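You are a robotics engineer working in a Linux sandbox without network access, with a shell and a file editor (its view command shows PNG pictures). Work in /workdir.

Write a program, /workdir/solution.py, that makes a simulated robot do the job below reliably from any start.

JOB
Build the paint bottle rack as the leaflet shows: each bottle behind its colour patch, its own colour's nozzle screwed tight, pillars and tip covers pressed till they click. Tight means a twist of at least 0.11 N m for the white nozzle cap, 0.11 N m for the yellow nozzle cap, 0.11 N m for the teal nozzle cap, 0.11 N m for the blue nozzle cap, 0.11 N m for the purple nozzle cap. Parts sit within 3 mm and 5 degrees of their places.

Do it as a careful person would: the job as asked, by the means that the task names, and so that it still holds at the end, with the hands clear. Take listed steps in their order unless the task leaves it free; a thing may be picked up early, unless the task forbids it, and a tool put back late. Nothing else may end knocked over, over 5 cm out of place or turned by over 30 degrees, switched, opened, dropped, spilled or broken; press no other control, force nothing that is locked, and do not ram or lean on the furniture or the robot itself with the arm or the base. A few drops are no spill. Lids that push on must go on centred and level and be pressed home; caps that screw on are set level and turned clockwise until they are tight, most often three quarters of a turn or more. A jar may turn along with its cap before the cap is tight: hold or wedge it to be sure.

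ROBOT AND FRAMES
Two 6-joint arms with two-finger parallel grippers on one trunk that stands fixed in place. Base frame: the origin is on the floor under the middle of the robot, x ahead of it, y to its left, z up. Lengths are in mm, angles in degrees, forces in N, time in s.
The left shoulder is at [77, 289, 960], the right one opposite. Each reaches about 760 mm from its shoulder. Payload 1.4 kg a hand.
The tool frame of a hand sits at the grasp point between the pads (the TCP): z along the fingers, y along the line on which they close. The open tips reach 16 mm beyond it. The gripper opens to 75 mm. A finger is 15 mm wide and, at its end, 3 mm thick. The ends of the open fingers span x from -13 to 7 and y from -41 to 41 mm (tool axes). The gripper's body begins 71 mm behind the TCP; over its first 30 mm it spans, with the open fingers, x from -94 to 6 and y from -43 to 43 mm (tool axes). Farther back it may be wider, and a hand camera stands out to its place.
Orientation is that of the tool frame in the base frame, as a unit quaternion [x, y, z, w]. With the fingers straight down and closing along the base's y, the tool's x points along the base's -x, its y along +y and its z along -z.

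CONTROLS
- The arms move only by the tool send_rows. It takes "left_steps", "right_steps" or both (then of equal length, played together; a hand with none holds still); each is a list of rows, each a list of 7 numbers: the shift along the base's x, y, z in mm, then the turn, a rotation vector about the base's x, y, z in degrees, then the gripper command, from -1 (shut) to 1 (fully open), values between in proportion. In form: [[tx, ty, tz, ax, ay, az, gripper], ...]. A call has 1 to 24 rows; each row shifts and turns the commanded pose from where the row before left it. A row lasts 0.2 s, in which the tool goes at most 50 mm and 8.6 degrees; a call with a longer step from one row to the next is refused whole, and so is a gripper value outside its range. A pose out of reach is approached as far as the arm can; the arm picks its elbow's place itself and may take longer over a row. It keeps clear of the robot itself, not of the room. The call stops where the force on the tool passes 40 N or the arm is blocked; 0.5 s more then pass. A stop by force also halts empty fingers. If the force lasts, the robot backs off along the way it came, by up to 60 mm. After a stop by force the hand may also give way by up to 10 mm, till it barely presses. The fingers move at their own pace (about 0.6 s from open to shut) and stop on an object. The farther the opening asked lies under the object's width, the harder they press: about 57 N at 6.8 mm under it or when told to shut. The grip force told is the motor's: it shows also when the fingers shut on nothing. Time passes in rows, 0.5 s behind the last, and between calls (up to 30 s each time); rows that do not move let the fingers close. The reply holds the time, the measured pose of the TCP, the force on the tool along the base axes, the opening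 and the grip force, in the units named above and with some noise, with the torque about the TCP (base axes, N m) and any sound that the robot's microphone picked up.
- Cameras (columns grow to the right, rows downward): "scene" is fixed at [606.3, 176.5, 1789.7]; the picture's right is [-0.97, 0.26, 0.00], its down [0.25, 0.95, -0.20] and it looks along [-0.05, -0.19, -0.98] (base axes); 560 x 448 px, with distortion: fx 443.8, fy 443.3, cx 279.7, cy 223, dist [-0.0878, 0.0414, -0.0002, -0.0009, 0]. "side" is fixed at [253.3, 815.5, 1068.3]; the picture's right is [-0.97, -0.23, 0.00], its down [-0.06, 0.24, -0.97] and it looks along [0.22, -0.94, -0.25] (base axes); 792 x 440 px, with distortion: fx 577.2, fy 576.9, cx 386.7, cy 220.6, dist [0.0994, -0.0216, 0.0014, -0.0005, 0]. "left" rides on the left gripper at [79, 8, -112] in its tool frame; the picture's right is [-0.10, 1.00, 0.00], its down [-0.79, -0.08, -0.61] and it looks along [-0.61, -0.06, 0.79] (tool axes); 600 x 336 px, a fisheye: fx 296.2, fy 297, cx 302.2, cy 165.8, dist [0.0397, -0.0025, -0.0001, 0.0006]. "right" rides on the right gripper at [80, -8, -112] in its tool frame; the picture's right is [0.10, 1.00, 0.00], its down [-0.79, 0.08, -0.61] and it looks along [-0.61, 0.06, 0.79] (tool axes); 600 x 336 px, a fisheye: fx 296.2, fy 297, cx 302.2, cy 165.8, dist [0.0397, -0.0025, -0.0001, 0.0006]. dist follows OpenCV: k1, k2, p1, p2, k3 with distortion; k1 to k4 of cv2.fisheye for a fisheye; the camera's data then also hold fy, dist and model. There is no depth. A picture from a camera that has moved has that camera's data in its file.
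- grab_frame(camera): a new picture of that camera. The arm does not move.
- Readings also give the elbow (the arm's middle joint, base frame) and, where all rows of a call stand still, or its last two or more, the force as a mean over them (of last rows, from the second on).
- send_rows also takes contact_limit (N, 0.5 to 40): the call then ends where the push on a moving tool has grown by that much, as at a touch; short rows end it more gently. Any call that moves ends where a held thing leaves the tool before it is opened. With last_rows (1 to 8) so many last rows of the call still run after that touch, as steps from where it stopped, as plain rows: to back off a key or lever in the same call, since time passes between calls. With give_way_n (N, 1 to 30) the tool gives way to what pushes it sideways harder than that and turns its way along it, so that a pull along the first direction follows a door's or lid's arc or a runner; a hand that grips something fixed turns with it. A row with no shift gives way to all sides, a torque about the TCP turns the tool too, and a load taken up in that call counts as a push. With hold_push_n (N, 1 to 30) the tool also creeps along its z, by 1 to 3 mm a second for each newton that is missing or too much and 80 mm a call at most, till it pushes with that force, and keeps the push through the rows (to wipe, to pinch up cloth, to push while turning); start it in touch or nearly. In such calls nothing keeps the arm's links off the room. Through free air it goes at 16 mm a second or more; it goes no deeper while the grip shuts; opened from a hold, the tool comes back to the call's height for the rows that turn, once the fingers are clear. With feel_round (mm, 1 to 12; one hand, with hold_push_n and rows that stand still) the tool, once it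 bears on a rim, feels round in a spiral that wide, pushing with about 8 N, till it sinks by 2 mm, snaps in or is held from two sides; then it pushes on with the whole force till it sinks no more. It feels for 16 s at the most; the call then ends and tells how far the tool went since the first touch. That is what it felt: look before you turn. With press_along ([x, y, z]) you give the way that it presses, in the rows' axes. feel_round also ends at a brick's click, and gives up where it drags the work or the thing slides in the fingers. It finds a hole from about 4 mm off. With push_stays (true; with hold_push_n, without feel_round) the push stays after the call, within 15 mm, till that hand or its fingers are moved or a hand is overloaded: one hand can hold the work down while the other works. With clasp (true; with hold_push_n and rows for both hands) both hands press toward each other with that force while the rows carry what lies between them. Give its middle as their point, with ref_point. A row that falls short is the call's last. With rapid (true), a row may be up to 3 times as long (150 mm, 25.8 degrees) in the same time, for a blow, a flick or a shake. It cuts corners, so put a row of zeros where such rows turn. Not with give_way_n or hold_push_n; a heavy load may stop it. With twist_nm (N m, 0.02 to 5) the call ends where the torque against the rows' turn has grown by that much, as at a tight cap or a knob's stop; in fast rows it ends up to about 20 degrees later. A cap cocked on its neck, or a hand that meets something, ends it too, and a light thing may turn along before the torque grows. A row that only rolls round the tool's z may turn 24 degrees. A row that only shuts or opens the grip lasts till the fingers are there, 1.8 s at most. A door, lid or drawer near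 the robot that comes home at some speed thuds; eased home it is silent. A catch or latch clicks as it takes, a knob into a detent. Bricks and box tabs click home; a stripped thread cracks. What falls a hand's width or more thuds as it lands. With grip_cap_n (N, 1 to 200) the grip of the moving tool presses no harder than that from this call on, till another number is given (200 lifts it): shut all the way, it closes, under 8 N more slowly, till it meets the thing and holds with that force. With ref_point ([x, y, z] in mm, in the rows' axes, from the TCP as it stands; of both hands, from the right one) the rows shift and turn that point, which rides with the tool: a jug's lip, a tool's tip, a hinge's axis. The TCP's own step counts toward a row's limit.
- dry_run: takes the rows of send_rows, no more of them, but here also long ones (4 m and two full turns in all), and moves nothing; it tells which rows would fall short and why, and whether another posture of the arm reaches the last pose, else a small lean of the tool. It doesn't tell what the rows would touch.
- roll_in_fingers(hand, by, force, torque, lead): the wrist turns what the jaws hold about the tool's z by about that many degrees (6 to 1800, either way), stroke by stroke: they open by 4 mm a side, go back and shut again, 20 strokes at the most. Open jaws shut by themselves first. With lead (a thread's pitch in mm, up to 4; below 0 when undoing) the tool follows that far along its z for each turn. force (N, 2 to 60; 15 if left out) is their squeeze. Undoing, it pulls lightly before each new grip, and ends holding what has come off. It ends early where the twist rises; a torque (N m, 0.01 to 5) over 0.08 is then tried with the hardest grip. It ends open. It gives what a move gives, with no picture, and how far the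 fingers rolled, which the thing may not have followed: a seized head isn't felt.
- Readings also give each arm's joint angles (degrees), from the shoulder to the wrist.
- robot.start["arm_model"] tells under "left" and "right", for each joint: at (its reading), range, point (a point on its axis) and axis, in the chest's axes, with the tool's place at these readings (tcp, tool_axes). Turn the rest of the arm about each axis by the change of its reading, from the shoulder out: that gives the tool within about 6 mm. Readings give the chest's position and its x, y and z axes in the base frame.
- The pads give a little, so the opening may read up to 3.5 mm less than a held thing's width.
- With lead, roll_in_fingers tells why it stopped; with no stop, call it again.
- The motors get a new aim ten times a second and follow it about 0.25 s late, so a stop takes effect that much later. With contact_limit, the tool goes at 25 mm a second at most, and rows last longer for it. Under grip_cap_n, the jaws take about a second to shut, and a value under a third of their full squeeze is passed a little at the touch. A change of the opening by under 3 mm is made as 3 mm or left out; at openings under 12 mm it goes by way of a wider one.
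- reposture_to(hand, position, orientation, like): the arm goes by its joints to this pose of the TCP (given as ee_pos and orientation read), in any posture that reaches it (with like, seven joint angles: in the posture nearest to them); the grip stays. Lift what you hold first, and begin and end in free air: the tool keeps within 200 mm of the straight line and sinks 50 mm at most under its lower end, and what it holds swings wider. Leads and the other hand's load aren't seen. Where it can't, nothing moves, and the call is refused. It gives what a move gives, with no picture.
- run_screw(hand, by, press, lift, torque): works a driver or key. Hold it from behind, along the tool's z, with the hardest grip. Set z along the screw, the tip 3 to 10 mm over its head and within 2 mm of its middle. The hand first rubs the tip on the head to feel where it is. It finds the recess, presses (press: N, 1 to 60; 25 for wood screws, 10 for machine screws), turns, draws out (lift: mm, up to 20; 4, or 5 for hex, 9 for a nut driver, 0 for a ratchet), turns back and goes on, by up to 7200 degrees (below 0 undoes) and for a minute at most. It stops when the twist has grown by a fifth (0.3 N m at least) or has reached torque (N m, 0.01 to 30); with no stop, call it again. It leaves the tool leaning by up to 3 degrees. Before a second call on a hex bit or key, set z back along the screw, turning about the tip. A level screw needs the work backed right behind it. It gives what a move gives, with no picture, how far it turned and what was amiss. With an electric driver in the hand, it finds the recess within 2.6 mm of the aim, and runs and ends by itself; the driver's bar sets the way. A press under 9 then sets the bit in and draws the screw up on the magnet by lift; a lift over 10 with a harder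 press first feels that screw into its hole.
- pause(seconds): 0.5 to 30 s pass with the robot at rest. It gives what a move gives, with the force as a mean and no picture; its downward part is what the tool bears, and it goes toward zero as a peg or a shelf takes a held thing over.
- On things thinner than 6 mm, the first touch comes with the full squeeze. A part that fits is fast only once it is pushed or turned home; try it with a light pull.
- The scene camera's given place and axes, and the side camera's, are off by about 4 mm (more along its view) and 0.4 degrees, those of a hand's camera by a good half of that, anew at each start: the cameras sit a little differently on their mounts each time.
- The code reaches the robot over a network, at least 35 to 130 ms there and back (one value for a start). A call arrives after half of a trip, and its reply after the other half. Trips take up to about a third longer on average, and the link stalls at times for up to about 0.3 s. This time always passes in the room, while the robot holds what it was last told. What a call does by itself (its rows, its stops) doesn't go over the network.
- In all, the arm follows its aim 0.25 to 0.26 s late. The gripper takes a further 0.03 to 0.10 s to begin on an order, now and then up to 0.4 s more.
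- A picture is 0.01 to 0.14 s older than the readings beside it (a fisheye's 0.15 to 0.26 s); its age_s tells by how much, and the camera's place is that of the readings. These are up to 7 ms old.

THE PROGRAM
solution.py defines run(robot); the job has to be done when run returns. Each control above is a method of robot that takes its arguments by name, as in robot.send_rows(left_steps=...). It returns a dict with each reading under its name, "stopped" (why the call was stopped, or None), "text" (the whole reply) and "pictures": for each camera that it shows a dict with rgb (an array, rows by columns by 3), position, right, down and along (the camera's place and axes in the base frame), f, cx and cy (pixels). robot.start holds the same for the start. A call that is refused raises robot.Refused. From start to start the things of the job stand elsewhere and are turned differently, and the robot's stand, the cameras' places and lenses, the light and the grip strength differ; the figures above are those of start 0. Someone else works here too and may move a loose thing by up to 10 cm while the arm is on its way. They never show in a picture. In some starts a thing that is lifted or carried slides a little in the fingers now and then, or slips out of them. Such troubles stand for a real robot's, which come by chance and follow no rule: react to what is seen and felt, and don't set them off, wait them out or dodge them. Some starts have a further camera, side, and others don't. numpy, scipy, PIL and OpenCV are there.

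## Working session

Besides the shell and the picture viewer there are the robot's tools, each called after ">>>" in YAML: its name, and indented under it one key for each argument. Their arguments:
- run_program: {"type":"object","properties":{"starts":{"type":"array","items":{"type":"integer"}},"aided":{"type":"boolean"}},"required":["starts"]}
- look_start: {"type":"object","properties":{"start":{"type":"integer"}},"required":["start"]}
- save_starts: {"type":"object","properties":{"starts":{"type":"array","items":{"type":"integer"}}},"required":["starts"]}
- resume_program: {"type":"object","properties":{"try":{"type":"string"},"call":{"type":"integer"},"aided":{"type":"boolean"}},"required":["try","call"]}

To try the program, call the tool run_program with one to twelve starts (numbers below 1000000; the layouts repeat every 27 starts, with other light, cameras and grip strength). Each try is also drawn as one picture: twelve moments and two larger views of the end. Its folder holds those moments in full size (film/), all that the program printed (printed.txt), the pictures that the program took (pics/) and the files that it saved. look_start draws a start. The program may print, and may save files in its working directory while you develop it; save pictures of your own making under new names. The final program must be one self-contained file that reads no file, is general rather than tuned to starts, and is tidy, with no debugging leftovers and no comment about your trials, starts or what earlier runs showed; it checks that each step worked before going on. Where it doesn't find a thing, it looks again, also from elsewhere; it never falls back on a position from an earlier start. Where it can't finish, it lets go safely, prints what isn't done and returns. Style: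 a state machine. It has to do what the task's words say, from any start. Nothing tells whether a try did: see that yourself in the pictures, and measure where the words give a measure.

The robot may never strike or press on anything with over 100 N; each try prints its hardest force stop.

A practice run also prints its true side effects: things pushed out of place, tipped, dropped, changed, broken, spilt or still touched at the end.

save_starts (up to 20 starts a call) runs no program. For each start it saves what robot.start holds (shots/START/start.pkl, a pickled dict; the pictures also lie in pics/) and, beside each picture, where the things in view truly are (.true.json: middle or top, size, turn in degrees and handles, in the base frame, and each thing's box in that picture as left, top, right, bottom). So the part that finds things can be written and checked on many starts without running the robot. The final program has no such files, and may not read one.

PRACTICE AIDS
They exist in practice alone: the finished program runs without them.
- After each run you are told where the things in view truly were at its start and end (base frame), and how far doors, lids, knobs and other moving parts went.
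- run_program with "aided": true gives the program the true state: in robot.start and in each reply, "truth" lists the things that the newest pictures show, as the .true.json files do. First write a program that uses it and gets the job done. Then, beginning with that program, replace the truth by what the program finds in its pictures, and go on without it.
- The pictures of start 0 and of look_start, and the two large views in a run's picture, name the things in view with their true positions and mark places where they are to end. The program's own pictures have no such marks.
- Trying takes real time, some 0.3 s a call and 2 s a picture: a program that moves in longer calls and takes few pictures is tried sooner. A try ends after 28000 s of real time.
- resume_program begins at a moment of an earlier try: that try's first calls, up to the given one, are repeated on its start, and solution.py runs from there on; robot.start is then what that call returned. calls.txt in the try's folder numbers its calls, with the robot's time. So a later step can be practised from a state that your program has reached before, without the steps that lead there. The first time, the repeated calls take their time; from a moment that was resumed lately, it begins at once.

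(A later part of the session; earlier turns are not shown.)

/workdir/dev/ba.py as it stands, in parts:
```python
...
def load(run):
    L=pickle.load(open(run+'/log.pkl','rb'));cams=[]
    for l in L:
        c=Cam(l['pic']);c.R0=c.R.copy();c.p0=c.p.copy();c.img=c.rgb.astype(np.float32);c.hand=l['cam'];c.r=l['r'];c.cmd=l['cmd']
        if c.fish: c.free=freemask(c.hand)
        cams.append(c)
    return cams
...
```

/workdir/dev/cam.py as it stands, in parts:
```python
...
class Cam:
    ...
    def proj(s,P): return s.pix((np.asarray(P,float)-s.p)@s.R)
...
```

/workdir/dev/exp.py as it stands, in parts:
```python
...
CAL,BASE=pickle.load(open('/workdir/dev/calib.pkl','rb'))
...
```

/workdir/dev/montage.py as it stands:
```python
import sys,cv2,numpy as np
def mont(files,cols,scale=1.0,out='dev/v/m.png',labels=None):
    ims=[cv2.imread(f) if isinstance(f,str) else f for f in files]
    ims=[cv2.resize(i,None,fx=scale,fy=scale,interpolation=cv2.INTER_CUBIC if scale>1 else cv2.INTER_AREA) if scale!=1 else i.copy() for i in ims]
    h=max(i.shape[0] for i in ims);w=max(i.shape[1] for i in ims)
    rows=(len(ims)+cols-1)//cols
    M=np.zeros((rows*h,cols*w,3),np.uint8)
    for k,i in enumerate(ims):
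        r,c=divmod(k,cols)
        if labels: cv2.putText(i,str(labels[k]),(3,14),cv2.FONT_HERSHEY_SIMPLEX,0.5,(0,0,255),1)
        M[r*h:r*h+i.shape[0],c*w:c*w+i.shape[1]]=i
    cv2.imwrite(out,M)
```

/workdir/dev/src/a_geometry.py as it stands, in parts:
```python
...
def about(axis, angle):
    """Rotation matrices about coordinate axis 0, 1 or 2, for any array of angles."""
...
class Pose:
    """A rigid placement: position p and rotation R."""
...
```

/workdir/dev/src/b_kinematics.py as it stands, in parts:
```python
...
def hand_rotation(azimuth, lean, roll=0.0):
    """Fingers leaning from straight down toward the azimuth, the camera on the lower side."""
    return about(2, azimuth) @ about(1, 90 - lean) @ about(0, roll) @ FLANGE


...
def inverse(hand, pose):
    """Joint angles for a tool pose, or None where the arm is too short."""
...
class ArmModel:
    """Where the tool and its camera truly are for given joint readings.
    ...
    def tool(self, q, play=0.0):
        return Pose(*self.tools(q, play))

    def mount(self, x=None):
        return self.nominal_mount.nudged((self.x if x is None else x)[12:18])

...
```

>>> run_program:
  starts: [0]
  aided: true

```text
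start 0: the program ran to its end; ended at 94 s after 67 calls; force stops 0; side effects: none; picture: runs/012_start0/film.png
truly, at the start (base frame, mm): rack deck middle [399.0, -4.0, 738.0], turned -87.0 degrees; white square bottle middle [388.0, 232.0, 774.0], turned -173.0 degrees; yellow square bottle middle [498.0, 247.0, 774.0], turned -83.0 degrees; teal square bottle middle [382.0, 304.0, 774.0], turned -69.0 degrees; blue square bottle middle [617.0, 241.0, 774.0], turned -90.0 degrees; purple square bottle middle [456.0, 319.0, 774.0], turned -175.0 degrees; rack pillar middle [499.0, 143.0, 747.0], turned -108.0 degrees; rack pillar middle [470.0, 59.0, 747.0], turned -108.0 degrees; rack pillar middle [483.0, -65.0, 729.0], turned 173.0 degrees; rack pillar middle [480.0, -162.0, 729.0], turned -154.0 degrees; white nozzle cap middle [371.0, -273.0, 735.0], turned -102.0 degrees; white tip cover middle [638.0, -320.0, 729.0], turned -123.0 degrees; yellow nozzle cap middle [777.0, -221.0, 735.0], turned -168.0 degrees; yellow tip cover middle [648.0, -258.0, 729.0], turned -108.0 degrees; teal nozzle cap middle [695.0, -210.0, 735.0], turned 81.0 degrees; teal tip cover middle [467.0, -232.0, 729.0], turned -112.0 degrees
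truly, at the end (base frame, mm): rack deck middle [399.0, -4.0, 738.0], turned -87.0 degrees; white square bottle middle [388.0, 232.0, 774.0], turned -173.0 degrees; yellow square bottle middle [498.0, 247.0, 774.0], turned -83.0 degrees; teal square bottle middle [382.0, 304.0, 774.0], turned -69.0 degrees; blue square bottle middle [617.0, 241.0, 774.0], turned -90.0 degrees; purple square bottle middle [456.0, 319.0, 774.0], turned -175.0 degrees; rack pillar middle [499.0, 143.0, 747.0], turned -108.0 degrees; rack pillar middle [623.0, 178.0, 769.0], turned -84.0 degrees; rack pillar middle [483.0, -65.0, 729.0], turned 173.0 degrees; rack pillar middle [480.0, -162.0, 729.0], turned -154.0 degrees; white nozzle cap middle [371.0, -273.0, 735.0], turned -102.0 degrees; white tip cover middle [638.0, -320.0, 729.0], turned -123.0 degrees; yellow nozzle cap middle [777.0, -221.0, 735.0], turned -168.0 degrees; yellow tip cover middle [648.0, -258.0, 729.0], turned -108.0 degrees; teal nozzle cap middle [695.0, -210.0, 735.0], turned 81.0 degrees; teal tip cover middle [467.0, -232.0, 729.0], turned -112.0 degrees

left joints allow a turn about the tool's z of: [130.0, -110.0]
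the left tool went since the first touch: [11.1, -0.4, -12.2]
chest position: [0.1, 0.1, 960.1]
chest axes: [[1.0, 0.0, 0.0001], [0.0, 1.0, 0.0], [-0.0001, 0.0, 1.0]]
stopped in row 5 (left hand): it sank and bears again, or is held from two sides; the commanded pose is now the measured one
relax foot [20.4 -2.  -0.6] true [19.6 -4.5 -1. ] p [623.5 180.  773.8]  dq [ 0.  -0.1  0.   0.   0.   0. ] F [0.1 1.1 0.9] [0.03, 0.07, 0.0] w 16.8 56.6 ([626.0, 178.0, 769.0], -84.0, 3, [742.0, 797.0]) 78.8  []
F 4 foot [19.1 -2.7 -2.7] true [19.6 -4.5 -1. ] p [622.2 179.3 771.7]  dq [ 0.1 -1.4 -1.  -3.9  0.3  0.1] F [-1.8  0.6  3. ] [0.01, -0.09, 0.0] w 16.8 57.1 ([626.0, 178.0, 769.0], -84.0, 3, [742.0, 797.0]) 80.0  []
F 8 foot [17.8 -3.9 -5. ] true [19.6 -4.5 -1. ] p [621.2 178.2 769.4]  dq [ 0.1 -3.  -2.1 -7.8  0.4  0.2] F [-0.3  0.1  6.5] [-0.01, -0.06, 0.02] w 16.8 57.2 ([626.0, 178.0, 769.0], -84.0, 3, [742.0, 797.0]) 81.2  []
F 12 foot [15.6 -3.6 -8.3] true [19.6 -4.5 -1. ] p [619.3 178.5 766.2]  dq [ -0.   -4.6  -3.1 -11.4   0.7   0.3] F [ 0.7 -0.3 10.4] [0.04, 0.04, 0.02] w 16.8 56.8 ([626.0, 178.0, 769.0], -84.0, 3, [742.0, 797.0]) 82.4  []
F 16 foot [ 14.8  -3.9 -10.5] true [19.6 -4.5 -1. ] p [618.6 178.2 763.9]  dq [  0.   -6.1  -4.2 -15.4   1.    0.2] F [ 1.9 -0.4 14. ] [0.05, 0.02, 0.06] w 16.8 56.9 ([626.0, 178.0, 769.0], -84.0, 3, [742.0, 797.0]) 83.5  []
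F 20 foot [ 12.1  -4.1 -13.7] true [19.6 -4.5 -1. ] p [616.2 178.  760.8]  dq [  0.   -7.7  -4.9 -19.    1.2   0.3] F [ 1.4 -0.2 18.8] [0.09, 0.08, -0.04] w 16.8 56.8 ([626.0, 178.0, 769.0], -84.0, 3, [742.0, 797.0]) 84.7  []
F 24 foot [18.7 -3.1  0.3] true [18.6 -3.5 -1. ] p [621.7 179.  774.7]  dq [-0.  -0.2 -0.1 -0.   0.1 -0.1] F [-1.   0.7  0.9] [-0.03, 0.03, 0.02] w 16.8 56.7 ([625.0, 179.0, 769.0], -84.0, 3, [742.0, 797.0]) 87.2  []
F 28 foot [15.7 -2.4  0.3] true [14.6 -3.5 -1. ] p [618.8 179.7 774.6]  dq [-0.   0.3 -0.9 -0.3  0.1  0. ] F [ 4.4 -1.5 -0.2] [0.05, 0.13, -0.01] w 16.8 56.3 ([621.0, 179.0, 769.0], -84.0, 3, [742.0, 797.0]) 90.6  []
relax foot [15.7 -2.5  0.5] true [14.6 -3.5 -1. ] p [618.8 179.6 774.8]  dq [ 0.  -0.   0.  -0.1  0.1  0. ] F [-0.5  0.5 -0.1] [0.03, 0.01, 0.02] w 16.8 56.7 ([621.0, 179.0, 769.0], -84.0, 3, [742.0, 797.0]) 91.5  []
away p [600.3 177.1 826.8]  dq [ 0.   1.4 -0.8 -0.9 -0.4 -0.7] F [ 5.1 -0.7 -2.4] [-0.01, -0.11, -0.06] w 32.0 0.1 ([623.0, 178.0, 769.0], -84.0, 0, [742.0, 796.0]) 93.8  []
```

```bash
cd /workdir; head -62 runs/012_start0/printed.txt | sed 's/ p \[[^]]*\]//; s/dq \[[^]]*\]//' | cut -c1-200; python3 -c "
import sys,glob; sys.path.insert(0,'dev')
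from montage import mont
f=sorted(glob.glob('runs/012_start0/pics/*left.png'))[1:]
print(len(f));mont(f[:9],3,.88,labels=[x[-13:-4] for x in f])"
```

```text
gap [14.92 30.   30.   30.   30.  ]
hover [-2.7  1.  -5.4  0.2  0.9  0.1]  F [1.1 0.2 2. ] [0.05, 0.06, -0.02] w 39.9 0.0  6.5  []
at [ 0.5  0.6  0.3  0.1 -0.4 -0.1]  F [ 0.2 -0.4  3.9] [-0.03, 0.12, -0.01] w 39.9 0.0 ([470.0, 59.0, 747.0], -108.0, 0, [720.0, 774.0]) 8.6  []
shut [ 0.9  0.4  0.7  0.1 -0.5 -0.1]  F [0.4 0.3 2.9] [-0.02, 0.12, -0.01] w 16.8 56.6 ([470.0, 61.0, 747.0], -107.0, 0, [720.0, 774.0]) 9.6  []
H [21.41  1.04 23.13]
up   F [ 0.3 -0.3 -3.7] [-0.01, -0.13, 0.04] w 16.8 56.8 ([473.0, 58.0, 839.0], -105.0, 3, [811.0, 866.0]) 11.4  []
stud [606.44 182.5  743.  ]
gap [ 5.37  8.55 14.42 17.49 30.  ]
over [0, 0] foot [-0.6 -1.6 17.4] true [ 0.6 -4.5 17. ]   F [ 0.4 -1.5  2.5] [0.01, 0.13, 0.09] w 16.8 56.8 ([607.0, 178.0, 787.0], -85.0, 2, [760.0, 814.0]) 16.6  []
over [0, 0] foot [ 1.5 -1.7 19.5] true [ 2.6 -4.5 20. ]   F [ 0.2 -0.6  2.8] [0.03, 0.07, 0.05] w 16.8 57.3 ([609.0, 178.0, 790.0], -85.0, 2, [762.0, 817.0]) 19.4  []
  down foot [-0.7 -1.5 11.3] true [ 0.6 -4.5 11. ]   F [ 0.  -0.7  2.9] [0.1, 0.14, 0.02] w 16.8 56.5 ([607.0, 178.0, 781.0], -85.0, 2, [754.0, 808.0]) 21.2  []
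  down foot [ 2.6 -2.1 10.4] true [ 3.6 -5.5 11. ]   F [-2.2 -0.4  4.4] [0.03, 0.16, 0.08] w 16.8 57.0 ([610.0, 177.0, 781.0], -85.0, 2, [754.0, 809.0]) 22.8  []
  up foot [ 2.1 -1.5 24.2] true [ 3.6 -4.5 23. ]   F [-0.2 -0.9 -3.4] [0.01, -0.14, -0.01] w 16.8 56.7 ([610.0, 178.0, 793.0], -85.0, 2, [765.0, 820.0]) 24.1  []
over [1.5, 0] foot [ 1.5 -2.  17. ] true [ 2.6 -4.5 17. ]   F [ 0.  -1.3  3.8] [0.01, 0.12, 0.12] w 16.8 57.2 ([609.0, 178.0, 787.0], -85.0, 2, [760.0, 814.0]) 26.8  []
over [1.5, 0] foot [ 1.2 -0.5 16.5] true [ 2.6 -3.5 17. ]   F [ 0.1 -1.   2.1] [0.0, 0.1, 0.09] w 16.8 57.4 ([609.0, 179.0, 787.0], -85.0, 2, [759.0, 814.0]) 29.7  []
  down foot [ 1.6 -2.9 11.7] true [ 3.6 -3.5 12. ]   F [ 0.5 -0.2  2.9] [0.01, 0.07, -0.1] w 16.8 56.7 ([610.0, 179.0, 782.0], -85.0, 2, [754.0, 809.0]) 31.3  []
  down foot [ 4.3 -1.2 10.5] true [ 5.6 -4.5 11. ]   F [-0.3 -0.5  3.8] [0.04, 0.16, 0.06] w 16.8 56.7 ([612.0, 178.0, 781.0], -85.0, 2, [754.0, 809.0]) 33.1  []
  up foot [ 0.4 -2.2 26.9] true [ 2.6 -2.5 26. ]   F [-0.8  0.4 -3.3] [-0.07, -0.09, -0.01] w 16.8 56.8 ([609.0, 180.0, 796.0], -85.0, 2, [768.0, 823.0]) 34.2  []
over [0, -1.5] foot [-0.4 -3.7 16.1] true [ 1.6 -6.5 16. ]   F [-1.5 -1.2  2.7] [0.03, 0.1, 0.08] w 16.8 57.4 ([608.0, 176.0, 786.0], -84.0, 1, [759.0, 814.0]) 37.2  []
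over [0, -1.5] foot [-0.1 -2.  15.6] true [ 1.6 -4.5 16. ]   F [ 0.5 -1.3  3. ] [0.01, 0.09, 0.12] w 16.8 57.1 ([608.0, 178.0, 786.0], -84.0, 1, [758.0, 813.0]) 39.9  []
  down foot [-0.6 -4.9 12.9] true [ 1.6 -5.5 13. ]   F [ 0.2 -0.8  3.2] [0.0, 0.1, 0.03] w 16.8 56.9 ([608.0, 177.0, 783.0], -85.0, 2, [756.0, 810.0]) 41.3  []
  down foot [ 3.5 -2.4 11.2] true [ 4.6 -5.5 11. ]   F [-8.3  2.3  3.2] [-0.02, 0.14, -0.05] w 16.8 56.8 ([611.0, 177.0, 781.0], -85.0, 2, [754.0, 809.0]) 43.1  []
  up foot [-0.8 -3.9 22.5] true [ 1.6 -4.5 21. ]   F [-0.5 -1.6 -2.7] [0.01, -0.09, 0.01] w 16.8 57.3 ([608.0, 178.0, 791.0], -84.0, 1, [764.0, 818.0]) 44.0  []
over [-2.5, 0] foot [-5.1 -0.5 13.8] true [-3.4 -3.5 14. ]   F [ 0.6 -0.4  2.5] [0.02, 0.08, 0.08] w 16.8 57.1 ([603.0, 179.0, 784.0], -84.0, 1, [757.0, 811.0]) 46.9  []
over [-2.5, 0] foot [-1.9 -0.5 19.7] true [-0.4 -3.5 20. ]   F [-0.2 -0.6  2.9] [0.0, 0.09, 0.08] w 16.8 57.5 ([606.0, 179.0, 790.0], -84.0, 2, [762.0, 817.0]) 49.6  []
  down foot [-1.9 -1.1 10.9] true [-0.4 -3.5 11. ]   F [ 0.1 -0.9  3.4] [0.05, 0.09, 0.02] w 16.8 57.4 ([606.0, 179.0, 781.0], -85.0, 2, [754.0, 809.0]) 51.4  []
  down foot [ 1.1 -3.3 11. ] true [ 2.6 -4.5 11. ]   F [-4.1  1.8  3.8] [0.05, 0.16, -0.03] w 16.8 56.9 ([609.0, 178.0, 781.0], -84.0, 3, [754.0, 809.0]) 53.0  []
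  up foot [-0.6 -0.2 25.7] true [ 0.6 -3.5 24. ]   F [-0.5 -0.9 -4.3] [-0.11, -0.08, 0.06] w 16.8 56.6 ([607.0, 179.0, 794.0], -84.0, 1, [767.0, 821.0]) 53.9  []
over [0, 2.5] foot [ 0.1  1.6 16.7] true [ 1.6 -1.5 17. ]   F [ 0.9 -1.   3. ] [0.06, 0.1, 0.08] w 16.8 56.9 ([608.0, 181.0, 787.0], -84.0, 2, [760.0, 814.0]) 56.7  []
over [0, 2.5] foot [-0.4  1.6 18.2] true [ 1.6 -1.5 18. ]   F [-0.3 -0.8  3.1] [0.02, 0.08, 0.11] w 16.8 56.5 ([608.0, 181.0, 788.0], -84.0, 2, [761.0, 816.0]) 59.4  []
  down foot [-1.3  2.7 10.3] true [ 0.6 -0.5 10. ]   F [-2.8  0.4  3. ] [-0.01, 0.14, -0.04] w 16.8 56.3 ([607.0, 182.0, 780.0], -84.0, 1, [753.0, 807.0]) 61.1  []
  down foot [0.4 1.8 9.8] true [ 1.6 -0.5 10. ]   F [-4.2  0.2  4.7] [0.05, 0.23, 0.07] w 16.8 57.3 ([608.0, 182.0, 780.0], -84.0, 2, [753.0, 808.0]) 62.7  []
  up foot [ 0.   0.8 27. ] true [ 1.6 -1.5 25. ]   F [-0.3 -0.6 -3.9] [0.01, -0.1, 0.05] w 16.8 56.5 ([608.0, 181.0, 795.0], -84.0, 2, [768.0, 823.0]) 63.9  []
over foot [ 1.1  0.3 15.2] true [ 2.6 -2.5 15. ]   F [ 1.  -1.   2.1] [0.04, 0.12, 0.07] w 16.8 57.0 ([609.0, 180.0, 785.0], -84.0, 1, [758.0, 812.0]) 66.6  []
feel foot [20.3 -1.8 -1.2] true [19.6 -4.5 -1. ]   F [-5.7  0.3  9.7] [-0.01, 0.11, -0.06] w 16.8 56.7 ([626.0, 178.0, 769.0], -84.0, 3, [742.0, 797.0]) 78.0 stopped in row 5 (left hand): it sank and 
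time_s: 78.0
left_ee_pos: [621.8, 173.6, 792.2]
left_orientation: [-0.008, 0.89, -0.024, 0.455]
left_wrist_force: [-0.9, 0.6, 1.7]
left_mean force: [-5.73, 0.32, 9.71]
left_moment: [-0.01, 0.11, -0.06]
left_grip_width: 16.8
left_finger_force: 56.7
left_joint angles: [14.7, 48.6, 0.0, 96.1, -18.4, 99.9, 10.7]
left_elbow: [271.0, 245.0, 1134.1]
right_ee_pos: [244.6, -481.9, 996.5]
right_orientation: [0.006, 1.0, 0.0, -0.003]
right_wrist_force: [0.3, -0.4, 0.4]
right_mean force: [-0.04, -0.06, -0.01]
right_moment: [0.02, -0.01, 0.0]
right_grip_width: 74.9
right_finger_force: 0.0
right_joint angles: [-38.4, 4.7, 0.0, 96.1, 79.5, 90.2, -37.8]
right_elbow: [93.1, -326.1, 1223.0]
left joints allow a turn about the tool's z of: [130.0, -110.0]
the left tool went since the first touch: [11.1, -0.4, -12.2]
chest position: [0.1, 0.1, 960.1]
chest axes: [[1.0, 0.0, 0.0001], [0.0, 1.0, 0.0], [-0.0001, 0.0, 1.0]]
stopped in row 5 (left hand): it sank and bears again, or is held from two sides; the commanded pose is now the measured one
relax foot [20.4 -2.  -0.6] true [19.6 -4.5 -1. ]   F [0.1 1.1 0.9] [0.03, 0.07, 0.0] w 16.8 56.6 ([626.0, 178.0, 769.0], -84.0, 3, [742.0, 797.0]) 78.8  []
F 4 foot [19.1 -2.7 -2.7] true [19.6 -4.5 -1. ]   F [-1.8  0.6  3. ] [0.01, -0.09, 0.0] w 16.8 57.1 ([626.0, 178.0, 769.0], -84.0, 3, [742.0, 797.0]) 80.0  []
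F 8 foot [17.8 -3.9 -5. ] true [19.6 -4.5 -1. ]   F [-0.3  0.1  6.5] [-0.01, -0.06, 0.02] w 16.8 57.2 ([626.0, 178.0, 769.0], -84.0, 3, [742.0, 797.0]) 81.2  []
9
```

View /workdir/dev/v/m.png

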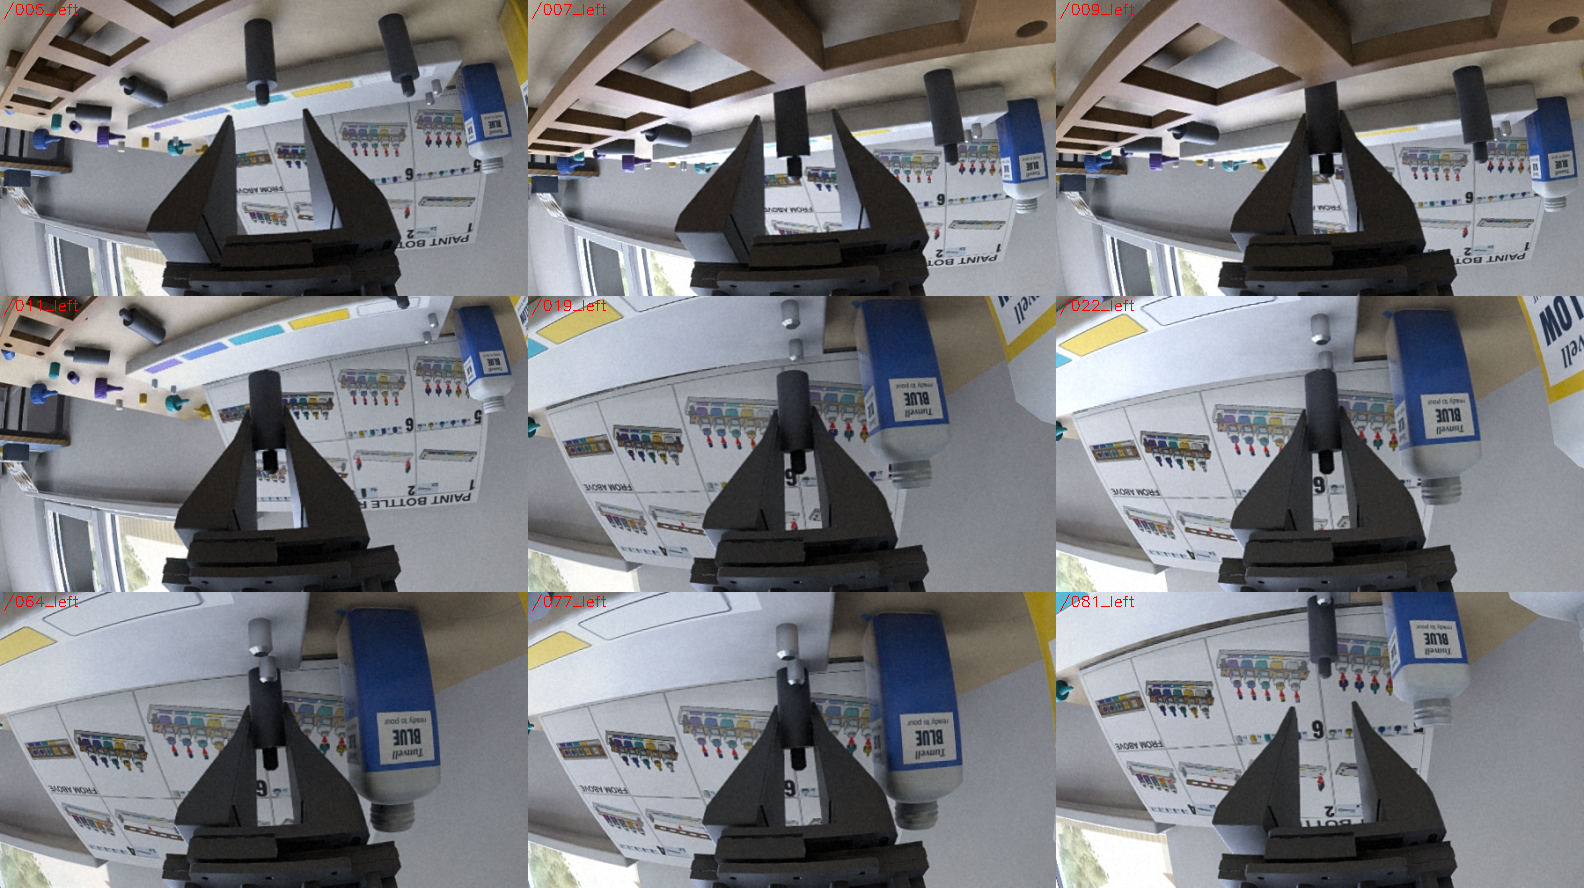

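```bash
cd /workdir; cat runs/012_start0/pics/019_left.json; cat > dev/b2.py <<'EOF'
import sys,json; sys.path.insert(0,'dev')
exec(open('dev/exp.py').read())
from cam import Cam
from montage import mont
def loadpic(f,s,hand,play=0):
    d=json.load(open(f+'.json'));d['rgb']=cv2.imread(f+'.png')[...,::-1].copy();c=Cam(d)
    m=ArmModel(hand);m.x=CAL[s,hand]
    q=inverse(hand,Pose(c.p,c.R)@m.nominal_mount.inv());T=m.tool(q,play);C=T@m.mount();c.p,c.R=C.p,C.R;c.tool=T
    return c
def circ(r,z,n=40): a=np.arange(n)*2*np.pi/n;return np.c_[r*np.cos(a),r*np.sin(a),np.full(n,z)]
def crop(c,P,x0,y0,w,h,sc):
    im=cv2.resize((255*(c.rgb[y0:y0+h,x0:x0+w,::-1]/255.)**.7).astype(np.uint8),None,fx=sc,fy=sc,interpolation=cv2.INTER_CUBIC)
    for u in (c.proj(P)-[x0,y0]+.5)*sc-.5:
        if abs(u).max()<3000: cv2.circle(im,tuple((u*8).astype(int)),7,(0,0,255),-1,cv2.LINE_AA,3)
    return im
if __name__=='__main__':
  b=BASE[0];B=Pose([b[0],b[1],743],about(2,b[2]));ims=[]
  for n in ('019','022','064'):
    c=loadpic('runs/012_start0/pics/%s_left'%n,0,'left',np.array([0,-1,-1,1,0,0]))
    P=[B(circ(3.5,z,16)+[x,161,0]) for x in(-18,18) for z in(0,12)]
    P+=[B([[-55.3,y,0] for y in range(0,178,4)]),B([[40.1,y,0] for y in range(0,178,4)]),B([[x,177.5,0] for x in range(-55,41,4)]),B([[x,y,0] for x in(-42.4-8.5,-42.4+8.5) for y in np.arange(94,147,2)])]
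    H=Pose([21.4,0,23.1],hand_rotation(0,45).T);P+=[(c.tool@H)(circ(r,z)) for r,z in((9,0),(9,42),(4,54))]
    ims.append(crop(c,np.vstack(P),230,0,130,215,4))
  mont(ims,3)
EOF
python3 dev/b2.py
```

```text
{"position": [468.7, 181.1, 820.5], "right": [0.0617, 0.9971, 0.0446], "down": [0.0289, -0.0464, 0.9985], "along": [0.9977, -0.0602, -0.0316], "f": 296.2, "cx": 302.2, "cy": 165.8, "fy": 297.0, "dist": [0.0397, -0.0025, -0.0001, 0.0006], "model": "fisheye", "age_s": 0.186}
```

View /workdir/dev/v/m.png

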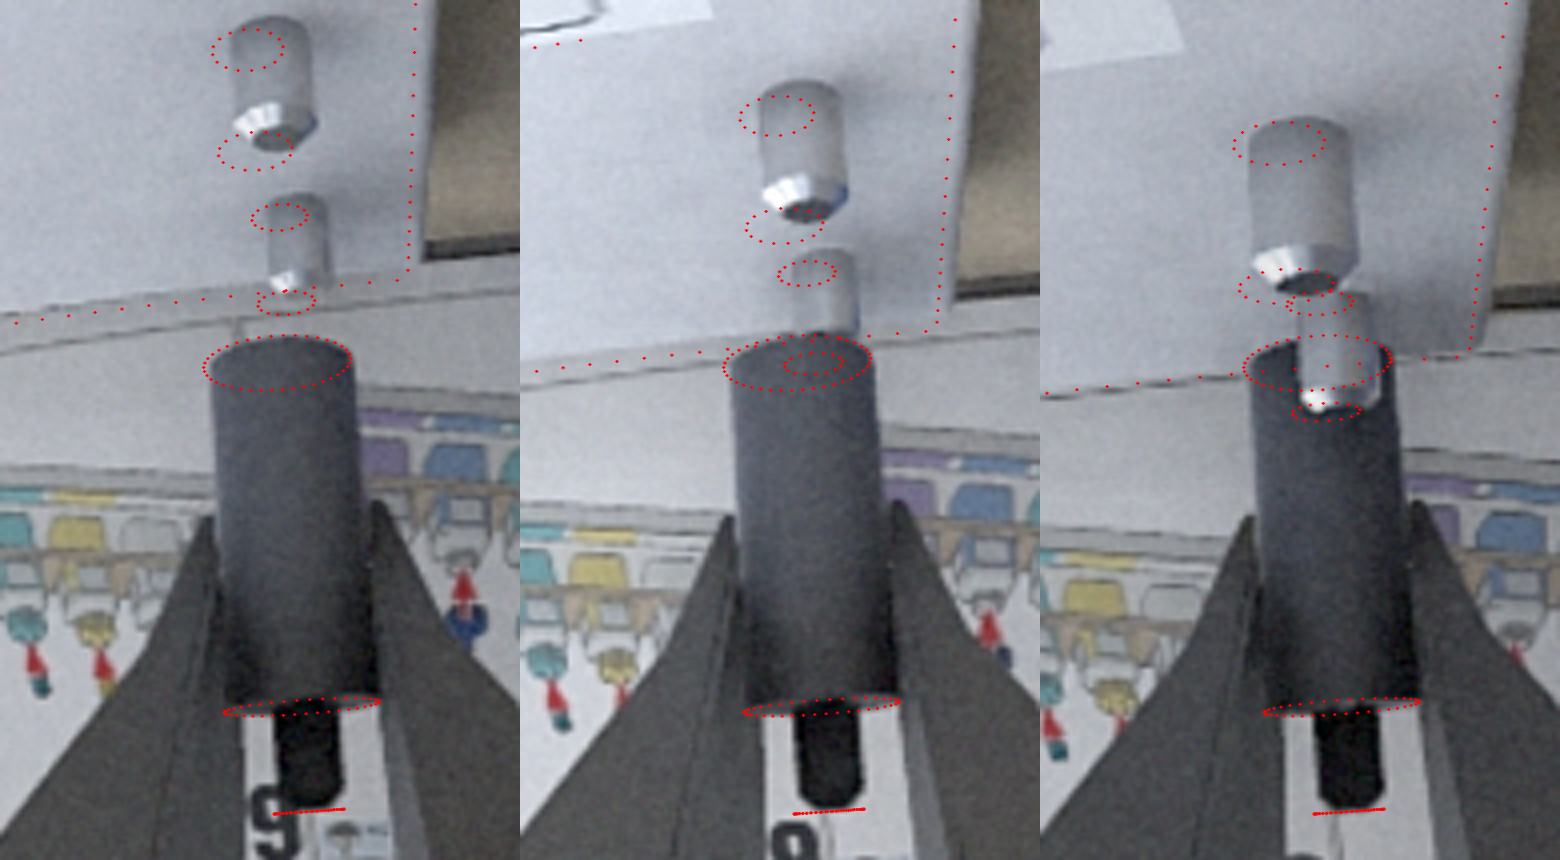

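```bash
cd /workdir; python3 -c "
import sys,glob,cv2,numpy as np; sys.path.insert(0,'dev')
from montage import mont
def c(f,x,y,w,h,s): 
    i=cv2.imread(f)[y:y+h,x:x+w];return cv2.resize((255*(i/255.)**.75).astype(np.uint8),None,fx=s,fy=s,interpolation=cv2.INTER_CUBIC)
mont([c('runs/012_start0/pics/077_left.png',280,0,260,300,2)[:520],c('runs/006_start0/pics/032_right.png',100,10,130,130,4),c('runs/006_start0/pics/030_right.png',90,10,130,150,4)[:520],c('runs/006_start0/pics/034_right.png',45,20,130,130,4),c('runs/010_start0/pics/007_left.png',340,0,260,260,2),c('runs/006_start0/pics/027_right.png',255,100,130,130,4)],3)"
```

```text
(no output)
```

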